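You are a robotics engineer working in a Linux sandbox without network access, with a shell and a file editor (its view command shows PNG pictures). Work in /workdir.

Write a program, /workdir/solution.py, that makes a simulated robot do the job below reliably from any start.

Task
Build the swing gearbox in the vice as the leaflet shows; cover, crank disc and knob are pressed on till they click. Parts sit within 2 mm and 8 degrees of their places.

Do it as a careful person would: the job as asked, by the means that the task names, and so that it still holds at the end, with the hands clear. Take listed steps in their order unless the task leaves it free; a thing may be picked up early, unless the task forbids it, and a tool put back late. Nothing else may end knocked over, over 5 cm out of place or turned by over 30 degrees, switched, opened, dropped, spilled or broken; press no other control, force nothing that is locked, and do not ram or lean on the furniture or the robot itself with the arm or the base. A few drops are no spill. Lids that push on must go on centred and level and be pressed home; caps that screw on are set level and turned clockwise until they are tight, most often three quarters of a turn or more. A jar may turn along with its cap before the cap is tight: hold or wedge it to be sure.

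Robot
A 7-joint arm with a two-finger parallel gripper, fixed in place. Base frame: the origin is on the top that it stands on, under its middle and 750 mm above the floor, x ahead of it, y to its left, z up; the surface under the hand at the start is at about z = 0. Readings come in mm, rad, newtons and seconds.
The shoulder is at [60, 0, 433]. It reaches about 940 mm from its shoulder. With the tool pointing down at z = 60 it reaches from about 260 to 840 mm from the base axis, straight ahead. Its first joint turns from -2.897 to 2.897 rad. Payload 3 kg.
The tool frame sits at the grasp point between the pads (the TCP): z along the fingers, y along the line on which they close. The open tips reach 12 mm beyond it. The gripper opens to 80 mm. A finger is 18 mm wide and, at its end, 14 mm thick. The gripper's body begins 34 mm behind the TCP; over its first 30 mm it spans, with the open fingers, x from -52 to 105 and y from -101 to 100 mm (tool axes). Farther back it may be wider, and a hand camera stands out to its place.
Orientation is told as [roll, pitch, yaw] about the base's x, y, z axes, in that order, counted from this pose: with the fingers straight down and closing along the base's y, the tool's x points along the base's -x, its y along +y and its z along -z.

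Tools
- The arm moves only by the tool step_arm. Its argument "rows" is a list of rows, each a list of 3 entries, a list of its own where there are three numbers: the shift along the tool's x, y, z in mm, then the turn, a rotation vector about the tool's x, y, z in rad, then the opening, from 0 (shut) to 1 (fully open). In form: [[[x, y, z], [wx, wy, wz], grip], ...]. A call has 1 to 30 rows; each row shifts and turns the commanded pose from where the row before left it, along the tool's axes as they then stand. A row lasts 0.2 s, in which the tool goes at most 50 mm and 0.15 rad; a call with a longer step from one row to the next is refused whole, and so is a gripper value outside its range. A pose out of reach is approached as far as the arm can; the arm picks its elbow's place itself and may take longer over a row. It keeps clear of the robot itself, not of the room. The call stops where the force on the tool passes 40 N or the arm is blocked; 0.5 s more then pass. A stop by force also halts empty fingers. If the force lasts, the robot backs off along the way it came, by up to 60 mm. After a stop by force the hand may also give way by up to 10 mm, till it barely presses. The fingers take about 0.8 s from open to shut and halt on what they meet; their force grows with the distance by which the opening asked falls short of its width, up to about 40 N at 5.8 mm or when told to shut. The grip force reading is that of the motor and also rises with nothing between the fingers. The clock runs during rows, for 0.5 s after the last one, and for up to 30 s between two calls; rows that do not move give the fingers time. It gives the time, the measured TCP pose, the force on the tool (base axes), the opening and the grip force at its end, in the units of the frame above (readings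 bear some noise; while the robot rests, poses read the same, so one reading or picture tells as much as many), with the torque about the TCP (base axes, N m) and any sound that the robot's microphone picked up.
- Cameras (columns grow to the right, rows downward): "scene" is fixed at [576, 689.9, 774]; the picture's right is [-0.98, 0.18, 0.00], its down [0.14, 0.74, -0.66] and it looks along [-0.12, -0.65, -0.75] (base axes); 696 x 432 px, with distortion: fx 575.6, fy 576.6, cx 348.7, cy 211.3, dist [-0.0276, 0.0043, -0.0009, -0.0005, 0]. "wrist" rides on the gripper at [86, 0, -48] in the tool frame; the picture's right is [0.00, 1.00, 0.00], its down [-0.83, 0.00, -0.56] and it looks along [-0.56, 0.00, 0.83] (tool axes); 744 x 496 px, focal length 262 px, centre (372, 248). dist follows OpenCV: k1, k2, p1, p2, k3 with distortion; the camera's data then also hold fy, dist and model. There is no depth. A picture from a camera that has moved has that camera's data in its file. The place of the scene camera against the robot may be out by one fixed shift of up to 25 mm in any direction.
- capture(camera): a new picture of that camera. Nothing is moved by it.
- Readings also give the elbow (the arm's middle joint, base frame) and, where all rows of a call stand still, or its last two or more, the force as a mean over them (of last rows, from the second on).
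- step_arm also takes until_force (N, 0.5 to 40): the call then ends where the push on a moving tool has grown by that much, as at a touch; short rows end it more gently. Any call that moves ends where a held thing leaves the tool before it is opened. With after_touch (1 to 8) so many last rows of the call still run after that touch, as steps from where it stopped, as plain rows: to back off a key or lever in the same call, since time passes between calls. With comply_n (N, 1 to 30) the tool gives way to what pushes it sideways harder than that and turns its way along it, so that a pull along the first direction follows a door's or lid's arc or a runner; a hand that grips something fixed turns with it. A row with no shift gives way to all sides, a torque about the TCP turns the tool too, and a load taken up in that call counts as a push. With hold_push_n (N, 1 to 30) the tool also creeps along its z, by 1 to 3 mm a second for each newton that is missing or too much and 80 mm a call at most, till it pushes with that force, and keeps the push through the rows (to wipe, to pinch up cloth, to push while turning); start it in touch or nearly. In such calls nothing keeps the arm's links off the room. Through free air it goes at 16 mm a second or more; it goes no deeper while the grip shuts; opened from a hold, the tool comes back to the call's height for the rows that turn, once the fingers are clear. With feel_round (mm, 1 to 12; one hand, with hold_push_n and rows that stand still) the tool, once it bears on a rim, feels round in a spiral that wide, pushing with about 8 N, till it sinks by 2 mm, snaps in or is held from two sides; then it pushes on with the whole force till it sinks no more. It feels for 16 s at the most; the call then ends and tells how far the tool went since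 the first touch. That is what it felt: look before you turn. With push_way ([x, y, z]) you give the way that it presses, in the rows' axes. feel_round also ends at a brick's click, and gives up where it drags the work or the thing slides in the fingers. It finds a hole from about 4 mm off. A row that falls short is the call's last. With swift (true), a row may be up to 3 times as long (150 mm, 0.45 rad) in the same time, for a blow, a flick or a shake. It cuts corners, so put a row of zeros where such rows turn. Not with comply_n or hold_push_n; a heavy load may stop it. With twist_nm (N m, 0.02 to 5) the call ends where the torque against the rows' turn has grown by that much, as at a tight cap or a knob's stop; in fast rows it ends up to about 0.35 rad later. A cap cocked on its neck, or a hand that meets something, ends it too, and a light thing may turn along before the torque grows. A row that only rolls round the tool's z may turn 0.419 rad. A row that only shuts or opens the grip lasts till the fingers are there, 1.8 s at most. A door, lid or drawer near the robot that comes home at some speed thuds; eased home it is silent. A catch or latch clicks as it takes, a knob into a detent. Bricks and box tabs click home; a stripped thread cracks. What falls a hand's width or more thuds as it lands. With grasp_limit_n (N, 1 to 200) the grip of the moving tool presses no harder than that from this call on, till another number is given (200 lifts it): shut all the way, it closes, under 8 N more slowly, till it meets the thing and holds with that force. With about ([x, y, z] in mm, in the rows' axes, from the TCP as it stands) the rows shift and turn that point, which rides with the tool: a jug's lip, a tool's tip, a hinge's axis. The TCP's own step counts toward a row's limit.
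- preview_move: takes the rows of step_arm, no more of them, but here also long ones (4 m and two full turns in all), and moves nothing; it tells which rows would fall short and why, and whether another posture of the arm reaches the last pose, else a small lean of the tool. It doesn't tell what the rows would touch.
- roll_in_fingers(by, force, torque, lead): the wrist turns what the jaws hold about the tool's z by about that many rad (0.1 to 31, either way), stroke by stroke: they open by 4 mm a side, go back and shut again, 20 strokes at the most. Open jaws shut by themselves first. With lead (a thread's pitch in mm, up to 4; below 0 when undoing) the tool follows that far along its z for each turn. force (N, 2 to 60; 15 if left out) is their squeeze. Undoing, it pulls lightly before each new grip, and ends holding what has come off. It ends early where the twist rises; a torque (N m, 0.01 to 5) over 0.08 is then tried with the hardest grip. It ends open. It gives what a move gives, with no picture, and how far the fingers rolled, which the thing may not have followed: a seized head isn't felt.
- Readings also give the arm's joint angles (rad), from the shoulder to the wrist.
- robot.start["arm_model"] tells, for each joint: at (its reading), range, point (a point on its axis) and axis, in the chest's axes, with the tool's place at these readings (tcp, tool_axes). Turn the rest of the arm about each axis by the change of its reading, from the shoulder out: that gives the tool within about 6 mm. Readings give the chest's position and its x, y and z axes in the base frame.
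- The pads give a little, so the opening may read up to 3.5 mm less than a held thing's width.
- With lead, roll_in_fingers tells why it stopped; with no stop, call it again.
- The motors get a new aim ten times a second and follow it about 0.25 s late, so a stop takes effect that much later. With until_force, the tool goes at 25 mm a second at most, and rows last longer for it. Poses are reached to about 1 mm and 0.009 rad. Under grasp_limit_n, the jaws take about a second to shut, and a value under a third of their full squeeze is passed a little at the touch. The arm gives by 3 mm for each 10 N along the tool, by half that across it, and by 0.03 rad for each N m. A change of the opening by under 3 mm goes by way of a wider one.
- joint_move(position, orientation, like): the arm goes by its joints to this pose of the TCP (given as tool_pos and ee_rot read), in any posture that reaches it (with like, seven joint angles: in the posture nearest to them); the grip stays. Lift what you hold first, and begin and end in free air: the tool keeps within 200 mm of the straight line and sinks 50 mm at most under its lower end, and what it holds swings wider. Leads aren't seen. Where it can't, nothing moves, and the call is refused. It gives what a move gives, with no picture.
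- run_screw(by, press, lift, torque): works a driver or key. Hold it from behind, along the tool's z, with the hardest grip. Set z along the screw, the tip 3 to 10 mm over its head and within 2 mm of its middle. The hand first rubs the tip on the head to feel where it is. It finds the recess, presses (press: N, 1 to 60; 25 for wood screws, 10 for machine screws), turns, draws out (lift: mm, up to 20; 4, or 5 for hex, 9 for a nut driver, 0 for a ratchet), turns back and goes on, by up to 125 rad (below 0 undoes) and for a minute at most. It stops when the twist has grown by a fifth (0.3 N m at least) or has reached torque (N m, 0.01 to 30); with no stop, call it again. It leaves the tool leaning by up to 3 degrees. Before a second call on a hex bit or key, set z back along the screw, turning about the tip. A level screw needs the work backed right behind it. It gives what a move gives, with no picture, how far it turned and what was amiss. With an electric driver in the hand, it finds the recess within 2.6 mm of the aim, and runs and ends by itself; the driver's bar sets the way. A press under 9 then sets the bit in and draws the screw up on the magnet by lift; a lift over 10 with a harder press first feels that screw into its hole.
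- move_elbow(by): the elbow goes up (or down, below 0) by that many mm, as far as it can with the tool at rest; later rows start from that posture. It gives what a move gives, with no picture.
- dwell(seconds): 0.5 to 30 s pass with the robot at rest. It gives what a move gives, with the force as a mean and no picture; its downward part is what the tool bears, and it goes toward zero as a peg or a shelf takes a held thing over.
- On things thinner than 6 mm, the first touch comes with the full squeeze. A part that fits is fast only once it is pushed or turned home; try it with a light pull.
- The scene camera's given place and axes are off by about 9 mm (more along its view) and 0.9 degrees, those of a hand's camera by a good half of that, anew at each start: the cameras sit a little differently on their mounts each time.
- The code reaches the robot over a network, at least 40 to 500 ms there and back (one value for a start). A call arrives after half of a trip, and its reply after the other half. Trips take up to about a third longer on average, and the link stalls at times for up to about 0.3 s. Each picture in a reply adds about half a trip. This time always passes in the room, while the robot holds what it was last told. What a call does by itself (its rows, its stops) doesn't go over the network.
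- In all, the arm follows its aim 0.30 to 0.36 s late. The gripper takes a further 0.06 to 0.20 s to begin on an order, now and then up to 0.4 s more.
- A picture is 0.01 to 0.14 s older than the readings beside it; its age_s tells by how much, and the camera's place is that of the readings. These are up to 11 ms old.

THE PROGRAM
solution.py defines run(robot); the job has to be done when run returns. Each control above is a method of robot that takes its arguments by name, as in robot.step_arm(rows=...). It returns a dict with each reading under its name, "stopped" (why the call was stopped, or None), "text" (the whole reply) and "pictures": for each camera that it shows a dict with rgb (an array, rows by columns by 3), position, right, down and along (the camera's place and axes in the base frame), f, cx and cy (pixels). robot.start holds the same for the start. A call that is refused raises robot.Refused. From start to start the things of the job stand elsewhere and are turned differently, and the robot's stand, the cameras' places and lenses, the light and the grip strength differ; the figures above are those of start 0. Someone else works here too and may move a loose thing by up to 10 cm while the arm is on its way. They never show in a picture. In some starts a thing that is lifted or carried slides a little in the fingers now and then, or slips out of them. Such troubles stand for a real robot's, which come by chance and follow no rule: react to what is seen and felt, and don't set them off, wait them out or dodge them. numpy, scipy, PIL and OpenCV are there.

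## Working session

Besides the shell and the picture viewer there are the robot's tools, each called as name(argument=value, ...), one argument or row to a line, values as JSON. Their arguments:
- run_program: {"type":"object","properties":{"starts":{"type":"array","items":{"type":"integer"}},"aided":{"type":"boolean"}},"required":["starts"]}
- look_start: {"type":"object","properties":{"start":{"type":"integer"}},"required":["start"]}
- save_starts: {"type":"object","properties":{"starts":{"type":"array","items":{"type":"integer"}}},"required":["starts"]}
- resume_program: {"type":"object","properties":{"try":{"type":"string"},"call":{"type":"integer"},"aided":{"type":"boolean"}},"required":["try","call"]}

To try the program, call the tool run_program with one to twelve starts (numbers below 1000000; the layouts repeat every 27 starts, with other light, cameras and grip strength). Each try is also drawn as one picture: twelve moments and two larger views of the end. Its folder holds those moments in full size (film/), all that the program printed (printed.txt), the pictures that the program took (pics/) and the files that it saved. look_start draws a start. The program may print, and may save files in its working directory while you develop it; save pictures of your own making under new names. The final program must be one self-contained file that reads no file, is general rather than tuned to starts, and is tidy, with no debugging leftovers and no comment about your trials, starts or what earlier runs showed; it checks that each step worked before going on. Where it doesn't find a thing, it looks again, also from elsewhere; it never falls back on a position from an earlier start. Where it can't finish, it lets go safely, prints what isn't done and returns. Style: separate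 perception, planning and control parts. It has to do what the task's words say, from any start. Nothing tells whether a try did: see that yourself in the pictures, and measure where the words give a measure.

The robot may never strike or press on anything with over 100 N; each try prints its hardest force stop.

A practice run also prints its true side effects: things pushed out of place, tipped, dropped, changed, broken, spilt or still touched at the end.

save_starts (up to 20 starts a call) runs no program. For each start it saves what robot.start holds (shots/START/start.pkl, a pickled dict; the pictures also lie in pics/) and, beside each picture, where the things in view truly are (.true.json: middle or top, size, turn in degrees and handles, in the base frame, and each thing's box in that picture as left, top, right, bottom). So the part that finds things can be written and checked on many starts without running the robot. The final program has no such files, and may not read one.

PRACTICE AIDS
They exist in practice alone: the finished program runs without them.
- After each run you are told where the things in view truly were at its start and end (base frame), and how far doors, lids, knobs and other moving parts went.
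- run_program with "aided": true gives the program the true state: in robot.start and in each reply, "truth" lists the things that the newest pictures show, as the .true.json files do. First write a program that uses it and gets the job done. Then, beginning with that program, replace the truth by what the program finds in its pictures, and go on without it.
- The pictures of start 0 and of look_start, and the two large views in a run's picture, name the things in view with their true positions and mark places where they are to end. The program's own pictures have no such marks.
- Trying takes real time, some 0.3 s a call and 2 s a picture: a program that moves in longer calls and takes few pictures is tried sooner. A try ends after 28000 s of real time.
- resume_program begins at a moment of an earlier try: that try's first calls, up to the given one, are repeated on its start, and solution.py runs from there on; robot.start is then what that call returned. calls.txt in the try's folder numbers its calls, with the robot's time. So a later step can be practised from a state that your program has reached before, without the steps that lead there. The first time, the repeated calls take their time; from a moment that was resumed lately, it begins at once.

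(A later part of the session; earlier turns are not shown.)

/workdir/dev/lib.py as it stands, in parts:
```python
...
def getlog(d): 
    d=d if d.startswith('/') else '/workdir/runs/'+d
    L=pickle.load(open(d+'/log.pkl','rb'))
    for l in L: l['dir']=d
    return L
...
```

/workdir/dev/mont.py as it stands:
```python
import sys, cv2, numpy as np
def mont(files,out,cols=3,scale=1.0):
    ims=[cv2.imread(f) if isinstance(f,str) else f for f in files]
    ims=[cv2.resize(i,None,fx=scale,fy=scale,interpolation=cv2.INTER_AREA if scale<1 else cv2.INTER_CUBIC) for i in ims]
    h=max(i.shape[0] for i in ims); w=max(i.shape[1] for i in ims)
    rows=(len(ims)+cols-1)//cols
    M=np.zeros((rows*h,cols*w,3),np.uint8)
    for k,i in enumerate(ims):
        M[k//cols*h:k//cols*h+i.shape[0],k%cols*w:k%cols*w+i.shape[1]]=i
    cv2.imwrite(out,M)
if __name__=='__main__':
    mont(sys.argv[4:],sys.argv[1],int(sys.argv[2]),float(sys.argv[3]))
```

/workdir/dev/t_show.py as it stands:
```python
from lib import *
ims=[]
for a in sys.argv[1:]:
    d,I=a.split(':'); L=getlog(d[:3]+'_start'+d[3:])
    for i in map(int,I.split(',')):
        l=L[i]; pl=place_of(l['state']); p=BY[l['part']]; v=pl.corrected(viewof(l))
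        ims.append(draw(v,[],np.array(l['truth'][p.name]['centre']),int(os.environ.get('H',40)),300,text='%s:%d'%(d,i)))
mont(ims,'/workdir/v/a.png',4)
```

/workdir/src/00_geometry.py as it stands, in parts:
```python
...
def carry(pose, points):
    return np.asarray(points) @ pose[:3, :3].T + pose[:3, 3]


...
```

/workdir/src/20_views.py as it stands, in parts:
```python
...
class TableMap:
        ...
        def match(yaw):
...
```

run_program(
  starts=[70,71,72,73,74,75,76,77],
  aided=true,
)

```text
start 70: the program ran to its end; ended at 655 s after 381 calls; force stops 0; side effects: none; picture: runs/051_start70/film.png
truly, at the start (base frame, mm): thrust washer middle [385.0, -88.0, 20.0], turned -45.0 degrees; crank gear middle [555.0, 6.0, 21.0], turned -19.0 degrees; clutch shaft middle [428.0, -46.0, 42.0], turned -45.0 degrees; worm wheel middle [396.0, 7.0, 20.0], turned -45.0 degrees; clutch spring middle [467.0, -7.0, 20.0], turned -45.0 degrees; gearbox cover middle [636.0, -205.0, 21.0], turned -45.0 degrees; crank disc middle [504.0, -254.0, 19.0], turned -57.0 degrees; pull knob middle [436.0, -158.0, 19.0], turned 10.0 degrees; gearbox housing middle [511.0, -136.0, 35.0], turned -45.0 degrees; gearbox tray middle [506.0, -131.0, 11.0], turned -45.0 degrees
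truly, at the end (base frame, mm): clutch shaft middle [497.0, -122.0, 60.0], turned -81.0 degrees; gearbox cover middle [505.0, -131.0, 67.0], turned -45.0 degrees; crank disc middle [514.0, -139.0, 76.0], turned -44.0 degrees; pull knob middle [497.0, -122.0, 90.0], turned -130.0 degrees; gearbox housing middle [511.0, -136.0, 35.0], turned -45.0 degrees; gearbox tray middle [506.0, -131.0, 11.0], turned -45.0 degrees; gearbox leaflet middle [729.0, 63.0, 133.0], turned -42.0 degrees
clutch shaft: DROP.
worm wheel: DROP.
pull knob: DROP.
The gearbox is built.

start 71: the program ran to its end; ended at 856 s after 446 calls; force stops 0; side effects: none; picture: runs/051_start71/film.png
truly, at the start (base frame, mm): thrust washer middle [335.0, 210.0, 20.0], turned 0.0 degrees; crank gear middle [476.0, 340.0, 31.0], turned 133.0 degrees; clutch shaft middle [335.0, 270.0, 42.0], turned 0.0 degrees; worm wheel middle [275.0, 285.0, 20.0], turned 0.0 degrees; clutch spring middle [335.0, 325.0, 20.0], turned 0.0 degrees; gearbox cover middle [595.0, 305.0, 21.0], turned 0.0 degrees; crank disc middle [328.0, 396.0, 8.0], turned 148.0 degrees; pull knob middle [495.0, 152.0, 11.0], turned -33.0 degrees; gearbox housing middle [458.0, 265.0, 35.0], turned 0.0 degrees; gearbox tray middle [450.0, 265.0, 11.0], turned 0.0 degrees; gearbox leaflet middle [477.0, 558.0, 133.0], turned -2.0 degrees
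truly, at the end (base frame, mm): gearbox cover middle [450.0, 265.0, 67.0], turned 0.0 degrees; crank disc middle [461.0, 265.0, 76.0], turned 0.0 degrees; pull knob middle [438.0, 265.0, 90.0], turned -18.0 degrees; gearbox housing middle [458.0, 265.0, 35.0], turned 0.0 degrees; gearbox tray middle [450.0, 265.0, 11.0], turned 0.0 degrees; gearbox leaflet middle [477.0, 558.0, 133.0], turned -2.0 degrees
thrust washer: DROP.
gearbox cover: DROP.
crank disc: DROP.
The gearbox is built.

start 72: the program ran to its end; ended at 804 s after 415 calls; force stops 0; side effects: none; picture: runs/051_start72/film.png
truly, at the start (base frame, mm): thrust washer middle [335.0, 210.0, 20.0], turned 0.0 degrees; crank gear middle [430.0, 386.0, 26.0], turned -172.0 degrees; clutch shaft middle [335.0, 270.0, 42.0], turned 0.0 degrees; worm wheel middle [275.0, 285.0, 20.0], turned 0.0 degrees; clutch spring middle [335.0, 325.0, 20.0], turned 0.0 degrees; gearbox cover middle [595.0, 305.0, 21.0], turned 0.0 degrees; crank disc middle [665.0, 322.0, 21.0], turned -177.0 degrees; pull knob middle [388.0, 203.0, 19.0], turned -116.0 degrees; gearbox housing middle [458.0, 265.0, 35.0], turned 0.0 degrees; gearbox tray middle [450.0, 265.0, 11.0], turned 0.0 degrees; fan head tray middle [370.0, 510.0, 645.0], turned 0.0 degrees; gearbox leaflet middle [508.0, 567.0, 133.0], turned -4.0 degrees
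truly, at the end (base frame, mm): clutch shaft middle [437.0, 265.0, 60.0], turned -30.0 degrees; gearbox cover middle [450.0, 265.0, 67.0], turned 0.0 degrees; crank disc middle [461.0, 265.0, 76.0], turned -2.0 degrees; pull knob middle [437.0, 265.0, 90.0], turned -109.0 degrees; gearbox housing middle [458.0, 265.0, 35.0], turned 0.0 degrees; gearbox tray middle [450.0, 265.0, 11.0], turned 0.0 degrees; gearbox leaflet middle [508.0, 567.0, 133.0], turned -4.0 degrees
thrust washer: DROP.
worm wheel: DROP.
clutch spring: DROP.
crank disc: the held thing left the tool.
The gearbox is built.

start 73: the program ran to its end; ended at 752 s after 430 calls; force stops 0; side effects: none; picture: runs/051_start73/film.png
truly, at the start (base frame, mm): thrust washer middle [335.0, 210.0, 20.0], turned 0.0 degrees; crank gear middle [443.0, 112.0, 21.0], turned -88.0 degrees; clutch shaft middle [335.0, 270.0, 42.0], turned 0.0 degrees; worm wheel middle [275.0, 285.0, 20.0], turned 0.0 degrees; clutch spring middle [335.0, 325.0, 20.0], turned 0.0 degrees; gearbox cover middle [595.0, 305.0, 21.0], turned 0.0 degrees; crank disc middle [690.0, 288.0, 8.0], turned 20.0 degrees; pull knob middle [419.0, 388.0, 11.0], turned -149.0 degrees; gearbox housing middle [458.0, 265.0, 35.0], turned 0.0 degrees
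truly, at the end (base frame, mm): gearbox cover middle [450.0, 265.0, 67.0], turned 0.0 degrees; crank disc middle [461.0, 265.0, 76.0], turned -1.0 degrees; pull knob middle [437.0, 265.0, 90.0], turned -48.0 degrees; gearbox housing middle [458.0, 265.0, 35.0], turned 0.0 degrees; gearbox tray middle [450.0, 265.0, 11.0], turned 0.0 degrees; gearbox leaflet middle [432.0, 561.0, 133.0], turned 4.0 degrees
clutch shaft: DROP.
crank disc: DROP.
pull knob: DROP.
The gearbox is built.

start 74: the program ran to its end; ended at 818 s after 435 calls; force stops 0; side effects: none; picture: runs/051_start74/film.png
truly, at the start (base frame, mm): thrust washer middle [477.0, 180.0, 20.0], turned -135.0 degrees; crank gear middle [600.0, 1.0, 21.0], turned 144.0 degrees; clutch shaft middle [520.0, 138.0, 42.0], turned -135.0 degrees; worm wheel middle [573.0, 170.0, 20.0], turned -135.0 degrees; clutch spring middle [559.0, 99.0, 20.0], turned -135.0 degrees; gearbox cover middle [361.0, -71.0, 21.0], turned -135.0 degrees; crank disc middle [450.0, -26.0, 16.0], turned 177.0 degrees; pull knob middle [491.0, -4.0, 19.0], turned 17.0 degrees; gearbox housing middle [429.0, 54.0, 35.0], turned -135.0 degrees; gearbox tray middle [435.0, 60.0, 11.0], turned -135.0 degrees; gearbox leaflet middle [652.0, -156.0, 133.0], turned -133.0 degrees
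truly, at the end (base frame, mm): clutch shaft middle [443.0, 69.0, 60.0], turned -145.0 degrees; gearbox cover middle [434.0, 59.0, 67.0], turned -135.0 degrees; crank disc middle [427.0, 52.0, 76.0], turned -137.0 degrees; pull knob middle [443.0, 69.0, 90.0], turned 76.0 degrees; gearbox housing middle [429.0, 54.0, 35.0], turned -135.0 degrees; gearbox tray middle [435.0, 60.0, 11.0], turned -135.0 degrees; gearbox leaflet middle [652.0, -156.0, 133.0], turned -133.0 degrees
crank gear: DROP.
crank gear: the fingers did not close on it as expected.
crank gear: stopped in row 1: the held thing left the tool.
worm wheel: DROP.
clutch spring: DROP.
The gearbox is built.

start 75: the program ran to its end; ended at 1037 s after 548 calls; force stops 0; side effects: none; picture: runs/051_start75/film.png
truly, at the start (base frame, mm): thrust washer middle [548.0, 251.0, 20.0], turned -135.0 degrees; crank gear middle [549.0, 37.0, 34.0], turned 9.0 degrees; clutch shaft middle [590.0, 209.0, 42.0], turned -135.0 degrees; worm wheel middle [643.0, 240.0, 20.0], turned -135.0 degrees; clutch spring middle [629.0, 170.0, 20.0], turned -135.0 degrees; gearbox cover middle [431.0, 0.0, 21.0], turned -135.0 degrees; crank disc middle [672.0, 83.0, 8.0], turned 158.0 degrees; pull knob middle [261.0, 56.0, 11.0], turned -172.0 degrees; gearbox leaflet middle [674.0, -109.0, 133.0], turned -133.0 degrees; gearbox housing middle [500.0, 125.0, 35.0], turned -135.0 degrees; gearbox tray middle [506.0, 131.0, 11.0], turned -135.0 degrees; blue work shorts middle [237.0, -244.0, 29.0], its own corners (two of the hem, then the upper outer ends) [[180.0, -252.0, 2.0], [256.0, -313.0, 1.0], [256.0, -321.0, 35.0], [176.0, -306.0, 1.0]], the middle of its top edge [308.0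, -299.0, 55.0], 24% lying open
truly, at the end (base frame, mm): clutch shaft middle [514.0, 139.0, 60.0], turned -135.0 degrees; gearbox cover middle [504.0, 129.0, 67.0], turned -135.0 degrees; crank disc middle [496.0, 122.0, 76.0], turned -135.0 degrees; pull knob middle [514.0, 139.0, 90.0], turned 72.0 degrees; gearbox housing middle [499.0, 124.0, 35.0], turned -135.0 degrees; gearbox tray middle [506.0, 131.0, 11.0], turned -135.0 degrees; gearbox leaflet middle [674.0, -109.0, 133.0], turned -133.0 degrees
crank gear: DROP.
crank gear: the fingers did not close on it as expected.
worm wheel: DROP.
gearbox cover: DROP.
gearbox cover: the fingers met something on the way to it.
The gearbox is built.

start 76: the program ran to its end; ended at 704 s after 382 calls; force stops 0; side effects: none; picture: runs/051_start76/film.png
truly, at the start (base frame, mm): thrust washer middle [385.0, -88.0, 20.0], turned -45.0 degrees; crank gear middle [490.0, 64.0, 21.0], turned 139.0 degrees; clutch shaft middle [428.0, -46.0, 42.0], turned -45.0 degrees; worm wheel middle [396.0, 7.0, 20.0], turned -45.0 degrees; clutch spring middle [467.0, -7.0, 20.0], turned -45.0 degrees; gearbox cover middle [636.0, -205.0, 21.0], turned -45.0 degrees; crank disc middle [513.0, -306.0, 8.0], turned 93.0 degrees; pull knob middle [571.0, -250.0, 19.0], turned 40.0 degrees; gearbox leaflet middle [615.0, 132.0, 133.0], turned -44.0 degrees; gearbox housing middle [511.0, -136.0, 35.0], turned -45.0 degrees; gearbox tray middle [506.0, -131.0, 11.0], turned -45.0 degrees
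truly, at the end (base frame, mm): clutch shaft middle [497.0, -121.0, 60.0], turned -80.0 degrees; gearbox cover middle [506.0, -131.0, 67.0], turned -45.0 degrees; crank disc middle [513.0, -139.0, 76.0], turned -43.0 degrees; pull knob middle [497.0, -121.0, 90.0], turned 55.0 degrees; gearbox housing middle [511.0, -136.0, 35.0], turned -45.0 degrees; gearbox tray middle [506.0, -131.0, 11.0], turned -45.0 degrees; gearbox leaflet middle [615.0, 132.0, 133.0], turned -44.0 degrees
crank gear: DROP.
clutch shaft: DROP.
clutch spring: DROP.
crank disc: it is no longer where it was.
The gearbox is built.

start 77: the program ran to its end; ended at 1420 s after 610 calls; force stops 0; side effects: none; picture: runs/051_start77/film.png
truly, at the start (base frame, mm): thrust washer middle [385.0, 160.0, 20.0], turned 0.0 degrees; crank gear middle [431.0, 134.0, 31.0], turned 6.0 degrees; clutch shaft middle [385.0, 220.0, 42.0], turned 0.0 degrees; worm wheel middle [325.0, 235.0, 20.0], turned 0.0 degrees; clutch spring middle [385.0, 275.0, 20.0], turned 0.0 degrees; gearbox cover middle [645.0, 255.0, 21.0], turned 0.0 degrees; crank disc middle [732.0, 257.0, 8.0], turned -51.0 degrees; pull knob middle [436.0, 364.0, 11.0], turned -92.0 degrees
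truly, at the end (base frame, mm): crank gear middle [511.0, 215.0, 56.0], turned -92.0 degrees; clutch shaft middle [478.0, 212.0, 52.0], turned -36.0 degrees; worm wheel middle [325.0, 235.0, 20.0], turned 0.0 degrees; clutch spring middle [385.0, 275.0, 20.0], turned 0.0 degrees; gearbox cover middle [645.0, 255.0, 21.0], turned 0.0 degrees; crank disc middle [732.0, 257.0, 8.0], turned -51.0 degrees; pull knob middle [436.0, 364.0, 11.0], turned -92.0 degrees; gearbox housing middle [508.0, 215.0, 35.0], turned 0.0 degrees; gearbox tray middle [500.0, 215.0, 11.0], turned 0.0 degrees; gearbox leaflet middle [489.0, 493.0, 133.0], turned 1.0 degrees; blue work shorts middle [955.0, 290.0, 29.0], its own corners (two of the hem, then the upper outer ends) [[1001.0, 255.0, 2.0], [990.0, 352.0, 1.0], [996.0, 357.0, 35.0], [1042.0, 291.0, 1.0]], the middle of its top edge [944.0, 379.0, 55.0], 24% lying open
thrust washer: it slipped out of the fingers.
thrust washer: the held thing left the tool.
thrust washer: the fingers met something on the way to it.
crank gear: the held thing left the tool.
clutch shaft: DROP.
clutch shaft: it is nowhere to be seen.
clutch shaft: it is nowhere to be seen.
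clutch shaft: it is nowhere to be seen.
clutch shaft: it is nowhere to be seen.
clutch shaft: it is nowhere to be seen.
clutch shaft: it is nowhere to be seen.
clutch shaft: it is nowhere to be seen.
Giving up: it is nowhere to be seen.
Not fitted: clutch shaft, worm wheel, clutch spring, gearbox cover, crank disc, pull knob.
```

```bash
cd /workdir && ./py t_sum.py 051 | grep -v -e SAG -e SETBACK
```

```text
051_start70 n 8 xy 1.5 z 0.0..1.2 tilt 0 yaw 1 | thr 0 insp -0.2 pre 1.2 0.7 blue 0.89 snaps 3 F 6 ARM 99
051_start71 n 8 xy 1.2 z 0.0..1.2 tilt 0 yaw 0 | thr 0 insp -0.0 pre 1.4 0.7 blue 0.94 snaps 3 F 11 ARM 99 thud
051_start72 n 8 xy 1.2 z 0.0..1.2 tilt 0 yaw 2 | thr 0 insp -1.5 pre 0.9 0.7 blue 0.90 snaps 3 F 8 ARM 99 thud
051_start73 n 8 xy 1.0 z 0.0..1.2 tilt 0 yaw 1 | thr 0 insp -0.4 pre 0.9 0.3 blue 0.87 snaps 3 F 4 ARM 99 thud
051_start74 n 8 xy 1.5 z 0.0..1.2 tilt 0 yaw 2 | thr 0 insp -0.3 pre 1.1 0.9 blue 0.81 snaps 3 F 12 ARM 99 thud
051_start75 n 8 xy 1.2 z 0.0..1.2 tilt 0 yaw 0 | thr 0 insp -0.1 pre 1.9 0.5 blue 0.90 snaps 3 F 3 ARM 99 thud
051_start76 n 8 xy 1.5 z 0.0..1.2 tilt 0 yaw 2 | thr 0 insp -1.5 pre -5.8 1.4 blue 0.88 snaps 3 F 4 ARM 99 thud
051_start77 n 2 xy 0.2 z 0.5..1.2 tilt 0 yaw 0 | thr -7 insp -1.1 pre 1.7 0.5 blue 0.96 snaps 0 F 3 ARM 99
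```

```bash
cd /workdir && grep -n -A60 'SETBACK clutch shaft DROP' runs/051_start77/notes.txt | grep -v survey | cut -c1-140 | head -48; cat loc.sh dev/t_loc.py
```

```text
400:# SETBACK clutch shaft DROP
412-# rough vice [ 0.05 -0.07] [-0.09  0.09]
413-# vice 0.84 [-0.08  0.1   0.  ] 0.12
414-181 385s locate/look_at/go/swing_to/jump [-1.1 12.9 99.6] y-75 F [ 0. -1. -0.] w 79.9 q3 0.0 
415-182 locate/look_at/look x054.png
416-183 388s locate/look_at/go/swing_to/jump [-71.5 -93.9  99.4] y-75 F [-0. -1. -0.] w 79.9 q3 0.0 
417-184 locate/look_at/look x055.png
418-185 392s locate/look_at/go/swing_to/jump [113.1 -45.2  99.2] y-75 F [-0. -1. -0.] w 79.9 q3 -0.0 
419-186 locate/look_at/look x056.png
420-# cand 0.02 -1.17 8.51 [525.8 192.9  12.5  49.7]
421-# cand -0.00 -2.69 4.63 [517.7 200.4  32.2 111.3]
422-# cand -0.00 -0.42 6.19 [526.  202.8  31.7 120.2]
423-# cand 0.00 -1.50 5.67 [522.7 201.3  31.9 116.8]
424-# cand -0.07 -1.75 3.49 [616.5 234.   15.2  86.5]
425-# cand -0.00 -1.06 6.36 [528.1 200.6  27.3  87.6]
426-# cand 0.00 -3.30 3.78 [622.6 273.5   7.4  95.6]
427-# cand 0.00 -3.30 0.55 [373.6 319.8   0.2   0. ]
428-# cand 0.00 -3.30 -0.16 [373.6 319.8  55.  180. ]
429-# cand 0.00 -3.30 1.05 [372.9 319.8   3.3  45. ]
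430-# cand 0.00 -3.30 0.56 [368.6 319.8   8.   90. ]
431-# cand 0.00 -3.30 1.05 [373.2 319.2   3.3  45. ]
432-# cand 0.00 -3.30 1.98 [371.1 315.5   8.   90. ]
433-# cand 0.00 -3.30 1.05 [374.  319.2   3.3  45. ]
434-# cand 0.00 -3.30 1.99 [376.1 315.5   8.   90. ]
435-# cand 0.00 -3.30 1.05 [374.3 319.8   3.3  45. ]
436-# cand 0.00 -3.30 0.56 [378.6 319.8   8.   90. ]
437-# cand 0.00 -3.30 2.84 [374.  320.4   3.3  45. ]
438-# cand 0.00 -3.30 3.93 [381.9 319.7   5.3  91.7]
439-# cand 0.00 -3.30 3.65 [377.6 326.8   7.4  95.6]
440-# cand 0.00 -3.30 -0.35 [370.3 325.5   3.9  35.1]
441-# cand 0.00 -3.30 3.80 [381.1 327.8   5.8  93.3]
442-# cand -0.00 -3.30 3.65 [373.  328.8   7.4  95.6]
443-# cand -0.03 -0.88 8.38 [498.8 212.8   8.5   5.5]
444-187 399s locate/look_at/go/swing_to/jump [-45.  -41.2  99.9] y-75 F [-1.  0.  1.] w 79.9 q3 -0.0 
445-188 locate/look_at/look x057.png
446-189 402s locate/look_at/go/swing_to/jump [ -74.2 -114.6   99.6] y-45 F [ 1. -1. -0.] w 79.9 q3 -0.0 
447-190 locate/look_at/look x058.png
448-191 406s locate/look_at/go/swing_to/jump [-70.7   6.2  99.4] y-15 F [ 0. -0. -0.] w 79.9 q3 -0.0 
449-192 locate/look_at/look x059.png
450-# cand -0.01 -1.48 1.99 [493.8 208.2  32.3  21.2]
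451-# cand 0.03 -0.81 1.93 [493.7 201.2  31.7  18.9]
452-# cand -0.10 -1.72 0.00 [494.  200.9  32.6   0. ]
453-# cand 0.01 0.82 3.70 [334.5 237.7  10.3  60.5]
454-# cand 0.05 0.59 3.89 [337.9 241.1   9.1  91.8]
455-# cand 0.03 0.92 3.84 [333.8 238.1   6.4  29.3]
456-# cand 0.03 -1.27 8.36 [475.8 215.7  11.8  42.9]
457-# cand 0.01 -1.78 8.35 [477.9 226.4  18.4  53.3]
458-# cand 0.00 -1.40 6.03 [530.9 197.9  22.4   5.8]
cd /workdir; (./py t_loc.py 0 "$@" > /tmp/a & ./py t_loc.py 1 "$@" > /tmp/b; wait); sort /tmp/a /tmp/b
"""re-run find_part on the close views of runs; args: half runs..."""
import lib
from lib import *
runs=sorted(os.path.basename(d) for a in sys.argv[2:] for d in glob.glob('/workdir/runs/'+a+'*'))
OUT=[]; seen=set(); N=[]; lib.note=lambda *a: N.append(a); k=0; ONLY=os.environ.get('ONLY','')
for d in runs:
    L=getlog(d); I=[i for i,l in enumerate(L) if l['tag'].endswith('locate/look_at/look')]
    for j in range(0,len(I)-2,3):
        G=[L[i] for i in I[j:j+3]]; l=G[-1]; p=BY[l['part']]
        if ONLY and p.name.split()[1] not in ONLY: continue
        if p.name not in l['state']['poses']: l['state']['poses'][p.name]=shift(*np.mean([x['read']['tool_pos'] for x in G],0)[:2],8)
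        t=l['truth'][p.name]; key=(d,p.name,tuple(t['centre']))
        if d>='032' and (key in seen or norm(carry(l['state']['poses'][p.name],p.shape.middle)-t['centre'])>100): continue
        seen.add(key); k+=1
        if k%2!=int(sys.argv[1]): continue
        pl=place_of(l['state']); vs=[pl.corrected(viewof(x)) for x in G]; m=carry(pl.poses[p],p.shape.middle); t=l['truth'].get(p.name); N.clear()
        P=find_part(p,vs,pl.scene(p),shift(*m[:2]),(130,130),[pl.poses[p]])
        tt=t.get('tilt',0); fold=lambda a: min(a,180-a) if p.reversible else a
        def err(P): return np.round([norm(boxc(Body(p.shape,P))-t['centre']+(0,0,0.5)),fold(tilt_of(P))-fold(tt),p.keyed*(tt<30)*wrapped(np.degrees(np.arctan2(P[1,0],P[0,0]))-t['yaw'])],1)
        good=lambda e: e[0]<2.2 and abs(e[1])<7 and abs(e[2])<6
        C=[(n[1:4],err(n[4]),n[4] is P) for n in N if n[0]=='cand']; OUT.append((d,I[j],p.name,norm(m-t['centre']),tt,C))
        if (P is None and norm(m-t['centre'])<100) or P is not None and (not good(err(P)) or tt==0 and tilt_of(P)>1):
            print(d[:3]+d[9:],I[j],p.name.split()[1],carry(inv(pl.vice.pose),t['centre']).round(),'tilt',tt,'off %.0f'%norm(m-t['centre']),*['got %s %s'%(np.round(c[0],1),c[1]) for c in C if c[2]],*['good %s'%np.round(c[0],1) for c in C if good(c[1])][:2])
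pickle.dump(OUT,open(f'/tmp/loc{sys.argv[1]}.pkl','wb')); print(k,'cases')
```

```bash
cd /workdir && ./py t_show.py 05177:54,55,56,57,58,59,60,61; ./py - <<'E'
from lib import *
print(getlog('051_start77')[59]['truth']['clutch shaft'])
E
cat dev/t_slip.py; grep -h -B1 'SETBACK.*\(left the tool\|slipped\)' runs/0[345]*/notes.txt | grep -v '^--' | paste - - | sed -E 's/F \[.*# SETBACK//; s/(stopped|the held|it slip).*//' | awk '{$1="";$2="";print}' | sort -k1,1
```

```text
{'name': 'clutch shaft', 'centre': [477.0, 215.0, 60.0], 'size': [10.0, 10.0, 56.0], 'yaw': 4.0, 'tilt': 0, 'foot_top_z': [32.0, 88.0], 'n': 192}
from lib import *
for d in sorted(os.path.basename(d) for a in sys.argv[1:] for d in glob.glob('/workdir/runs/'+a+'*')):
    L=getlog(d); last=None
    for i,l in enumerate(L):
        s=l['state']
        if not s or not s['part']: continue
        p=BY[s['part']]; T=toolof(l['read']); b=Body(p.shape,T@s['held']); t=l['truth'].get(p.name)
        if not t or t['n']!=l['n']: continue
        e=(t['centre']-boxc(b))@T[:3,:3]; dt=t.get('tilt',0)-tilt_of(b.pose)
        if norm(e)>2.2 or abs(dt)>4.5: print(d,i,p.name,l['tag'],e.round(1),t.get('tilt'),'%.0f'%tilt_of(b.pose),l['read']['grip_width'],l['read']['grip_force'])
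  _run/lift/slide [ -0.7 -221.5 75.8] y62 crank gear 327
  bring/bring/go/swing_to/jump [ 15.3 -151. 47.2] y-151 gearbox cover
  bring/bring/go/swing_to/jump [ 5. -15.4 111.1] y3 gearbox cover
  bring/bring/go/swing_to/jump [-114. -53.9 94.2] y60 thrust washer
  bring/bring/go/swing_to/jump [-4.6 0.2 93.4] y83 thrust washer
  bring/bring/go/swing_to/swing_to/jump [ 30.6 8.1 101.6] y116 crank disc
  bring/bring/lift/draw_out/slide [ 52.4 -157.3 51.8] y100 crank disc
  bring/go/swing_to/jump [ 0.3 -219. 134.5] y60 crank gear
  bring/go/swing_to/jump [ 10.9 0.5 134.1] y90 crank gear
  bring/go/swing_to/jump [ 4.3 -0.3 93.2] y90 thrust washer
  bring/go/swing_to/jump [-12.4 0.9 121. ] y90 pull knob
  bring/go/swing_to/jump [-12.9 0.2 115.1] y-150 clutch spring
  bring/go/swing_to/jump [-175.1 19.5 63.8] y-140 worm wheel
  bring/go/swing_to/swing_to/jump [ 10.7 -0.1 104.5] y130 crank disc
  bring/lift/draw_out/slide [-115.5 -54.9 64.6] y60 thrust washer
  bring/lift/draw_out/slide [-116.7 4.7 101.9] y-30 clutch shaft
  clear_hand/draw_out/slide [ 52.3 -157.3 51.8] y100 crank disc
  clear_hand/rise/draw_out/slide [-116.6 4.6 101.6] y-30 clutch shaft
  clear_hand/rise/go/swing_to/jump [-115.4 -54.8 64.6] y60 thrust washer
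  clear_hand/slide_clear/slide [ -0.6 -221.6 81.1] y62 crank gear 327
  fetch/set_down/go/swing_to/swing_to/jump [ -15. -218.1 59.4] y58 crank gear
  fetch/set_down/go/swing_to/swing_to/jump [ 11.3 -106.8 98.3] y165 crank disc
  fetch/stand_up/grip/set_opening [-151.7 -209.1 15.7] y-45 crank disc
  fetch/stand_up/set_down/go/swing_to/jump [ -0.3 -280.5 94.9] y45 pull knob
  fetch/stand_up/set_down/go/swing_to/jump [ 0.6 -220.1 134.7] y45 gearbox cover
  fetch/stand_up/set_down/go/swing_to/swing_to/jump [ -26.6 -148.1 57.1] y133 crank gear
  fetch/stand_up/set_down/go/swing_to/swing_to/jump [ 29.2 -148. 92.8] y-29 crank gear
  fetch/stand_up/set_down/go/swing_to/swing_to/jump [ 40.4 -255.5 81.1] y139 crank gear
  fetch/stand_up/set_down/slide [ -1.6 -220.5 62.8] y-0 crank gear
  thread/settle/jump [10.4 -0.3 63.5] y90 thrust washer
```

View /workdir/v/a.png

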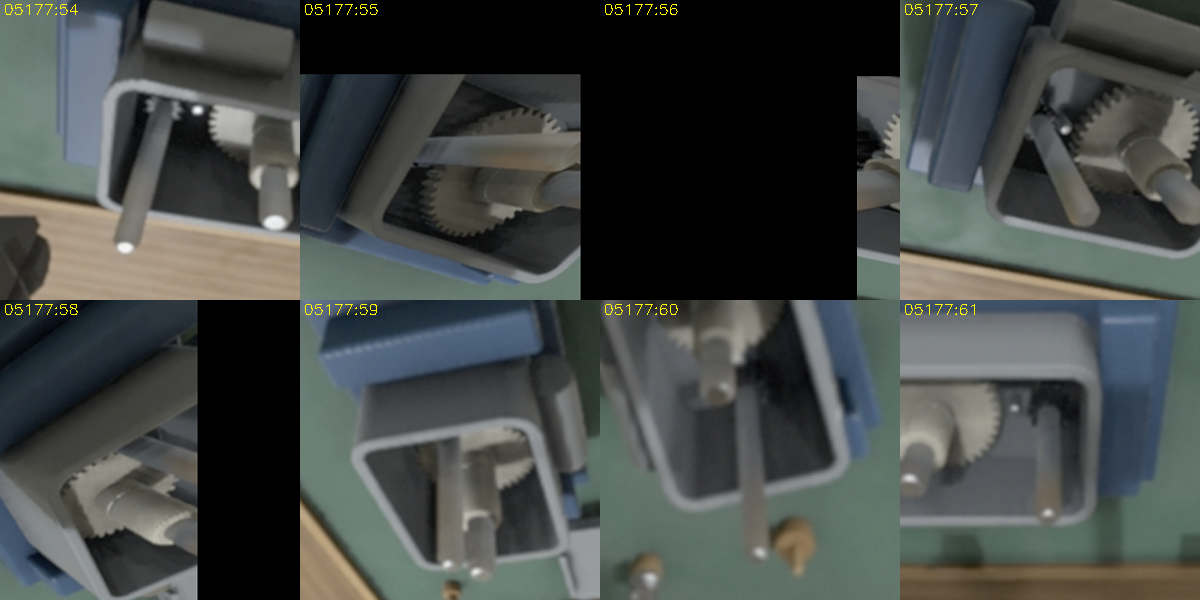

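```bash
cd /workdir && grep -v -e '^# cand' -e survey runs/050_start58/notes.txt | sed -n '/grasp thrust washer/,/inspect/p' | cut -c1-110; cat > dev/t_land.py <<'E'
from lib import *
import re
for f in sorted(glob.glob('/workdir/runs/0[345]*/notes.txt')):
    T=open(f).read().splitlines(); d=f.split('/')[-2]; L=None; t0=None
    for i,a in enumerate(T):
        if 'grip/set_opening' in a: t0=int(a.split()[1][:-1])
        m=re.match(r'# SETBACK (\w+ \w+) .*(left the tool|slipped)',a)
        if m and t0:
            L=L or getlog(d); n=int(T[i-1].split()[0]); t1=int(T[i-1].split()[1][:-1])
            S=[l for l in L if l['n']>n and m[1] in l['truth'] and l['truth'][m[1]]['n']>n]
            if S: t=S[0]['truth'][m[1]]; print(d[:3]+d[9:],m[1],t1-t0,'s',T[i-1].split()[2][-30:],carry(inv(S[0]['state']['vice']),t['centre']).round(),t.get('tilt'))
            t0=None
E
./py t_land.py
```

```text
# grasp thrust washer True 0.00 180.00 16
15 36s fetch/approach/open_to/set_opening [ 48.2  40.7 176.6] y-76 F [-0. -0. -0.] w 27.5 q3 0.3 
16 39s fetch/approach/go/swing_to/swing_to/jump [-30.1  -2.7 104.3] y-3 F [-0. -1. -0.] w 27.5 q3 0.1 
17 42s fetch/approach/go/swing_to/swing_to/jump [-114.6  -55.1   64.9] y70 F [ 0.  0. -0.] w 27.5 q3 -0.0 
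# on seat thrust washer [-125.86  -55.14  -13.98] 0.00 0.00
18 fetch/approach/look x008.png
# pregrasp 1.73 0.23
19 44s fetch/grip/slide [-114.3  -55.6   33. ] y70 F [0. 1. 0.] w 27.5 q3 -0.0 
20 45s fetch/grip/settle/jump [-115.2  -54.9   30. ] y70 F [-1.  1. -1.] w 27.5 q3 -0.0 
21 46s fetch/grip/set_opening [-115.2  -55.1   30. ] y70 F [0. 0. 1.] w 14.3 q3 -0.0 
22 49s bring/lift/draw_out/slide [-115.6  -55.3   65.3] y70 F [-0. -0. -0.] w 14.3 q3 -0.0 
23 50s bring/go/swing_to/jump [-115.1  -55.9   94.1] y70 F [ 0. -1. -0.] w 14.3 q3 -0.0 
24 51s bring/go/swing_to/jump [ 4.4  0.7 94.4] y90 F [-0.  0. -0.] w 14.3 q3 0.0 
25 52s bring/go/swing_to/jump [ 4.7  0.1 86. ] y90 F [ 0. -1. -0.] w 14.3 q3 -0.0 
26 bring/look x009.png
# blue 0.98 369
# vice 1.02 [-0.1   0.18  0.  ] 0.22
27 55s thread/slide [ 9.9  0.8 62.5] y90 F [-0.  0. -0.] w 14.3 q3 -0.0 
28 56s thread/settle/jump [ 9.7  1.  58.5] y90 F [0. 0. 0.] w 14.3 q3 -0.0 
29 57s thread/settle/jump [ 9.7  0.9 58.4] y90 F [0. 0. 0.] w 14.3 q3 -0.0 
30 58s thread/jump [10.1 -0.  53.4] y90 F [ 0. -2. -0.] w 14.3 q3 -0.0 
# thread -0.03 [ 0.1  -0.21] [ 0.3 -2.3 -0.2]
31 59s lower/settle/jump [10.1  0.2 54.4] y90 F [ 2. -2. -1.] w 14.3 q3 -0.0 
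# seat 0.07 [0.11 0.  ]
32 60s let_go/set_opening [ 8.5  1.1 55.3] y90 F [-3. -1.  3.] w 18.4 q3 -0.0 
33 61s jump [ 8.  -0.  57.6] y90 F [ 0. -0. -0.] w 18.6 q3 -0.0 
34 63s retreat/draw_out/slide [ 4.  -0.6 92.6] y90 F [0. 0. 1.] w 18.6 q3 -0.0 
35 65s inspect/look_at/open_to/set_opening [ 4.1 -0.6 92.6] y90 F [ 0.  0. -0.] w 79.5 q3 -0.0 
03012 thrust washer 9 s thread/settle/jump [11.  0. 33.] 0
03017 worm wheel 3 s bring/go/swing_to/jump [-175.   19.   19.] 0
03212 crank gear 2 s _run/lift/slide [  -6. -217.   20.] 0
0335 clutch spring 6 s bring/go/swing_to/jump [-101.   52.   12.] 0
0342 crank gear 11 s down/go/swing_to/swing_to/jump [ -82. -190.   21.] 0
0343 crank disc 8 s ring/go/swing_to/swing_to/jump [ -5. -53.  16.] 0
0353 pull knob 5 s bring/go/swing_to/jump [ -24. -125.   10.] 0
03531 crank gear 5 s bring/go/swing_to/jump [   1. -220.   20.] 0
03531 crank gear 6 s bring/go/swing_to/jump [  20. -122.   20.] 0
03535 crank disc 7 s down/go/swing_to/swing_to/jump [ 29. -49.  19.] 90
03841 crank gear 7 s down/go/swing_to/swing_to/jump [  76. -192.   11.] 113
03843 pull knob 13 s d_up/set_down/go/swing_to/jump [ -17. -336.    8.] 80
03844 thrust washer 7 s bring/bring/go/swing_to/jump [-24.  -2.  33.] 180
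03846 thrust washer 7 s bring/bring/go/swing_to/jump [-98. -56.   9.] 180
03939 crank disc 2 s ring/bring/lift/draw_out/slide [  53. -157.    7.] 0
03941 gearbox cover 9 s d_up/set_down/go/swing_to/jump [   6. -216.    5.] 0
03946 gearbox cover 9 s bring/bring/go/swing_to/jump [  15. -152.    4.] 0
03946 gearbox cover 5 s bring/bring/go/swing_to/jump [  15. -151.    4.] 0
05059 crank disc 0 s etch/stand_up/grip/set_opening [-198. -179.    5.] 163
05063 thrust washer 6 s bring/go/swing_to/jump [-86. -37.   8.] 0
05063 clutch shaft 2 s bring/lift/draw_out/slide [-117.    6.   40.] 0
05172 crank disc 8 s ring/go/swing_to/swing_to/jump [96. 30. 16.] 0
05174 crank gear 14 s fetch/stand_up/set_down/slide [ -25. -219.   20.] 0
05177 thrust washer 3 s bring/lift/draw_out/slide [-107.  -40.    9.] 180
05177 crank gear 8 s down/go/swing_to/swing_to/jump [ -42. -147.   20.] 0
```

```bash
cd /workdir && ls && wc -l src/*.py && cat final.sh mk.sh && sh final.sh && wc -l solution.py
```

```text
__pycache__
dev
final.sh
loc.sh
mk.sh
notes.txt
pics
py
runs
shots
solution.py
src
start0
two.sh
v
  229 src/00_geometry.py
  192 src/10_models.py
  258 src/20_views.py
  240 src/25_parts.py
  129 src/27_workplace.py
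  268 src/30_motion.py
  227 src/35_grasps.py
  103 src/40_arm.py
  431 src/50_job.py
 2077 total
cd /workdir; cat src/*.py | grep -vE '^\s*(if .*: )?note\(' > solution.py; python -m py_compile solution.py && grep -n 'note' solution.py; awk 'length>100{print FILENAME":"FNR": "$0}' solution.py | wc -l
cd /workdir; cat src/*.py dev/spy.py $1 > solution.py
1
2062 solution.py
```

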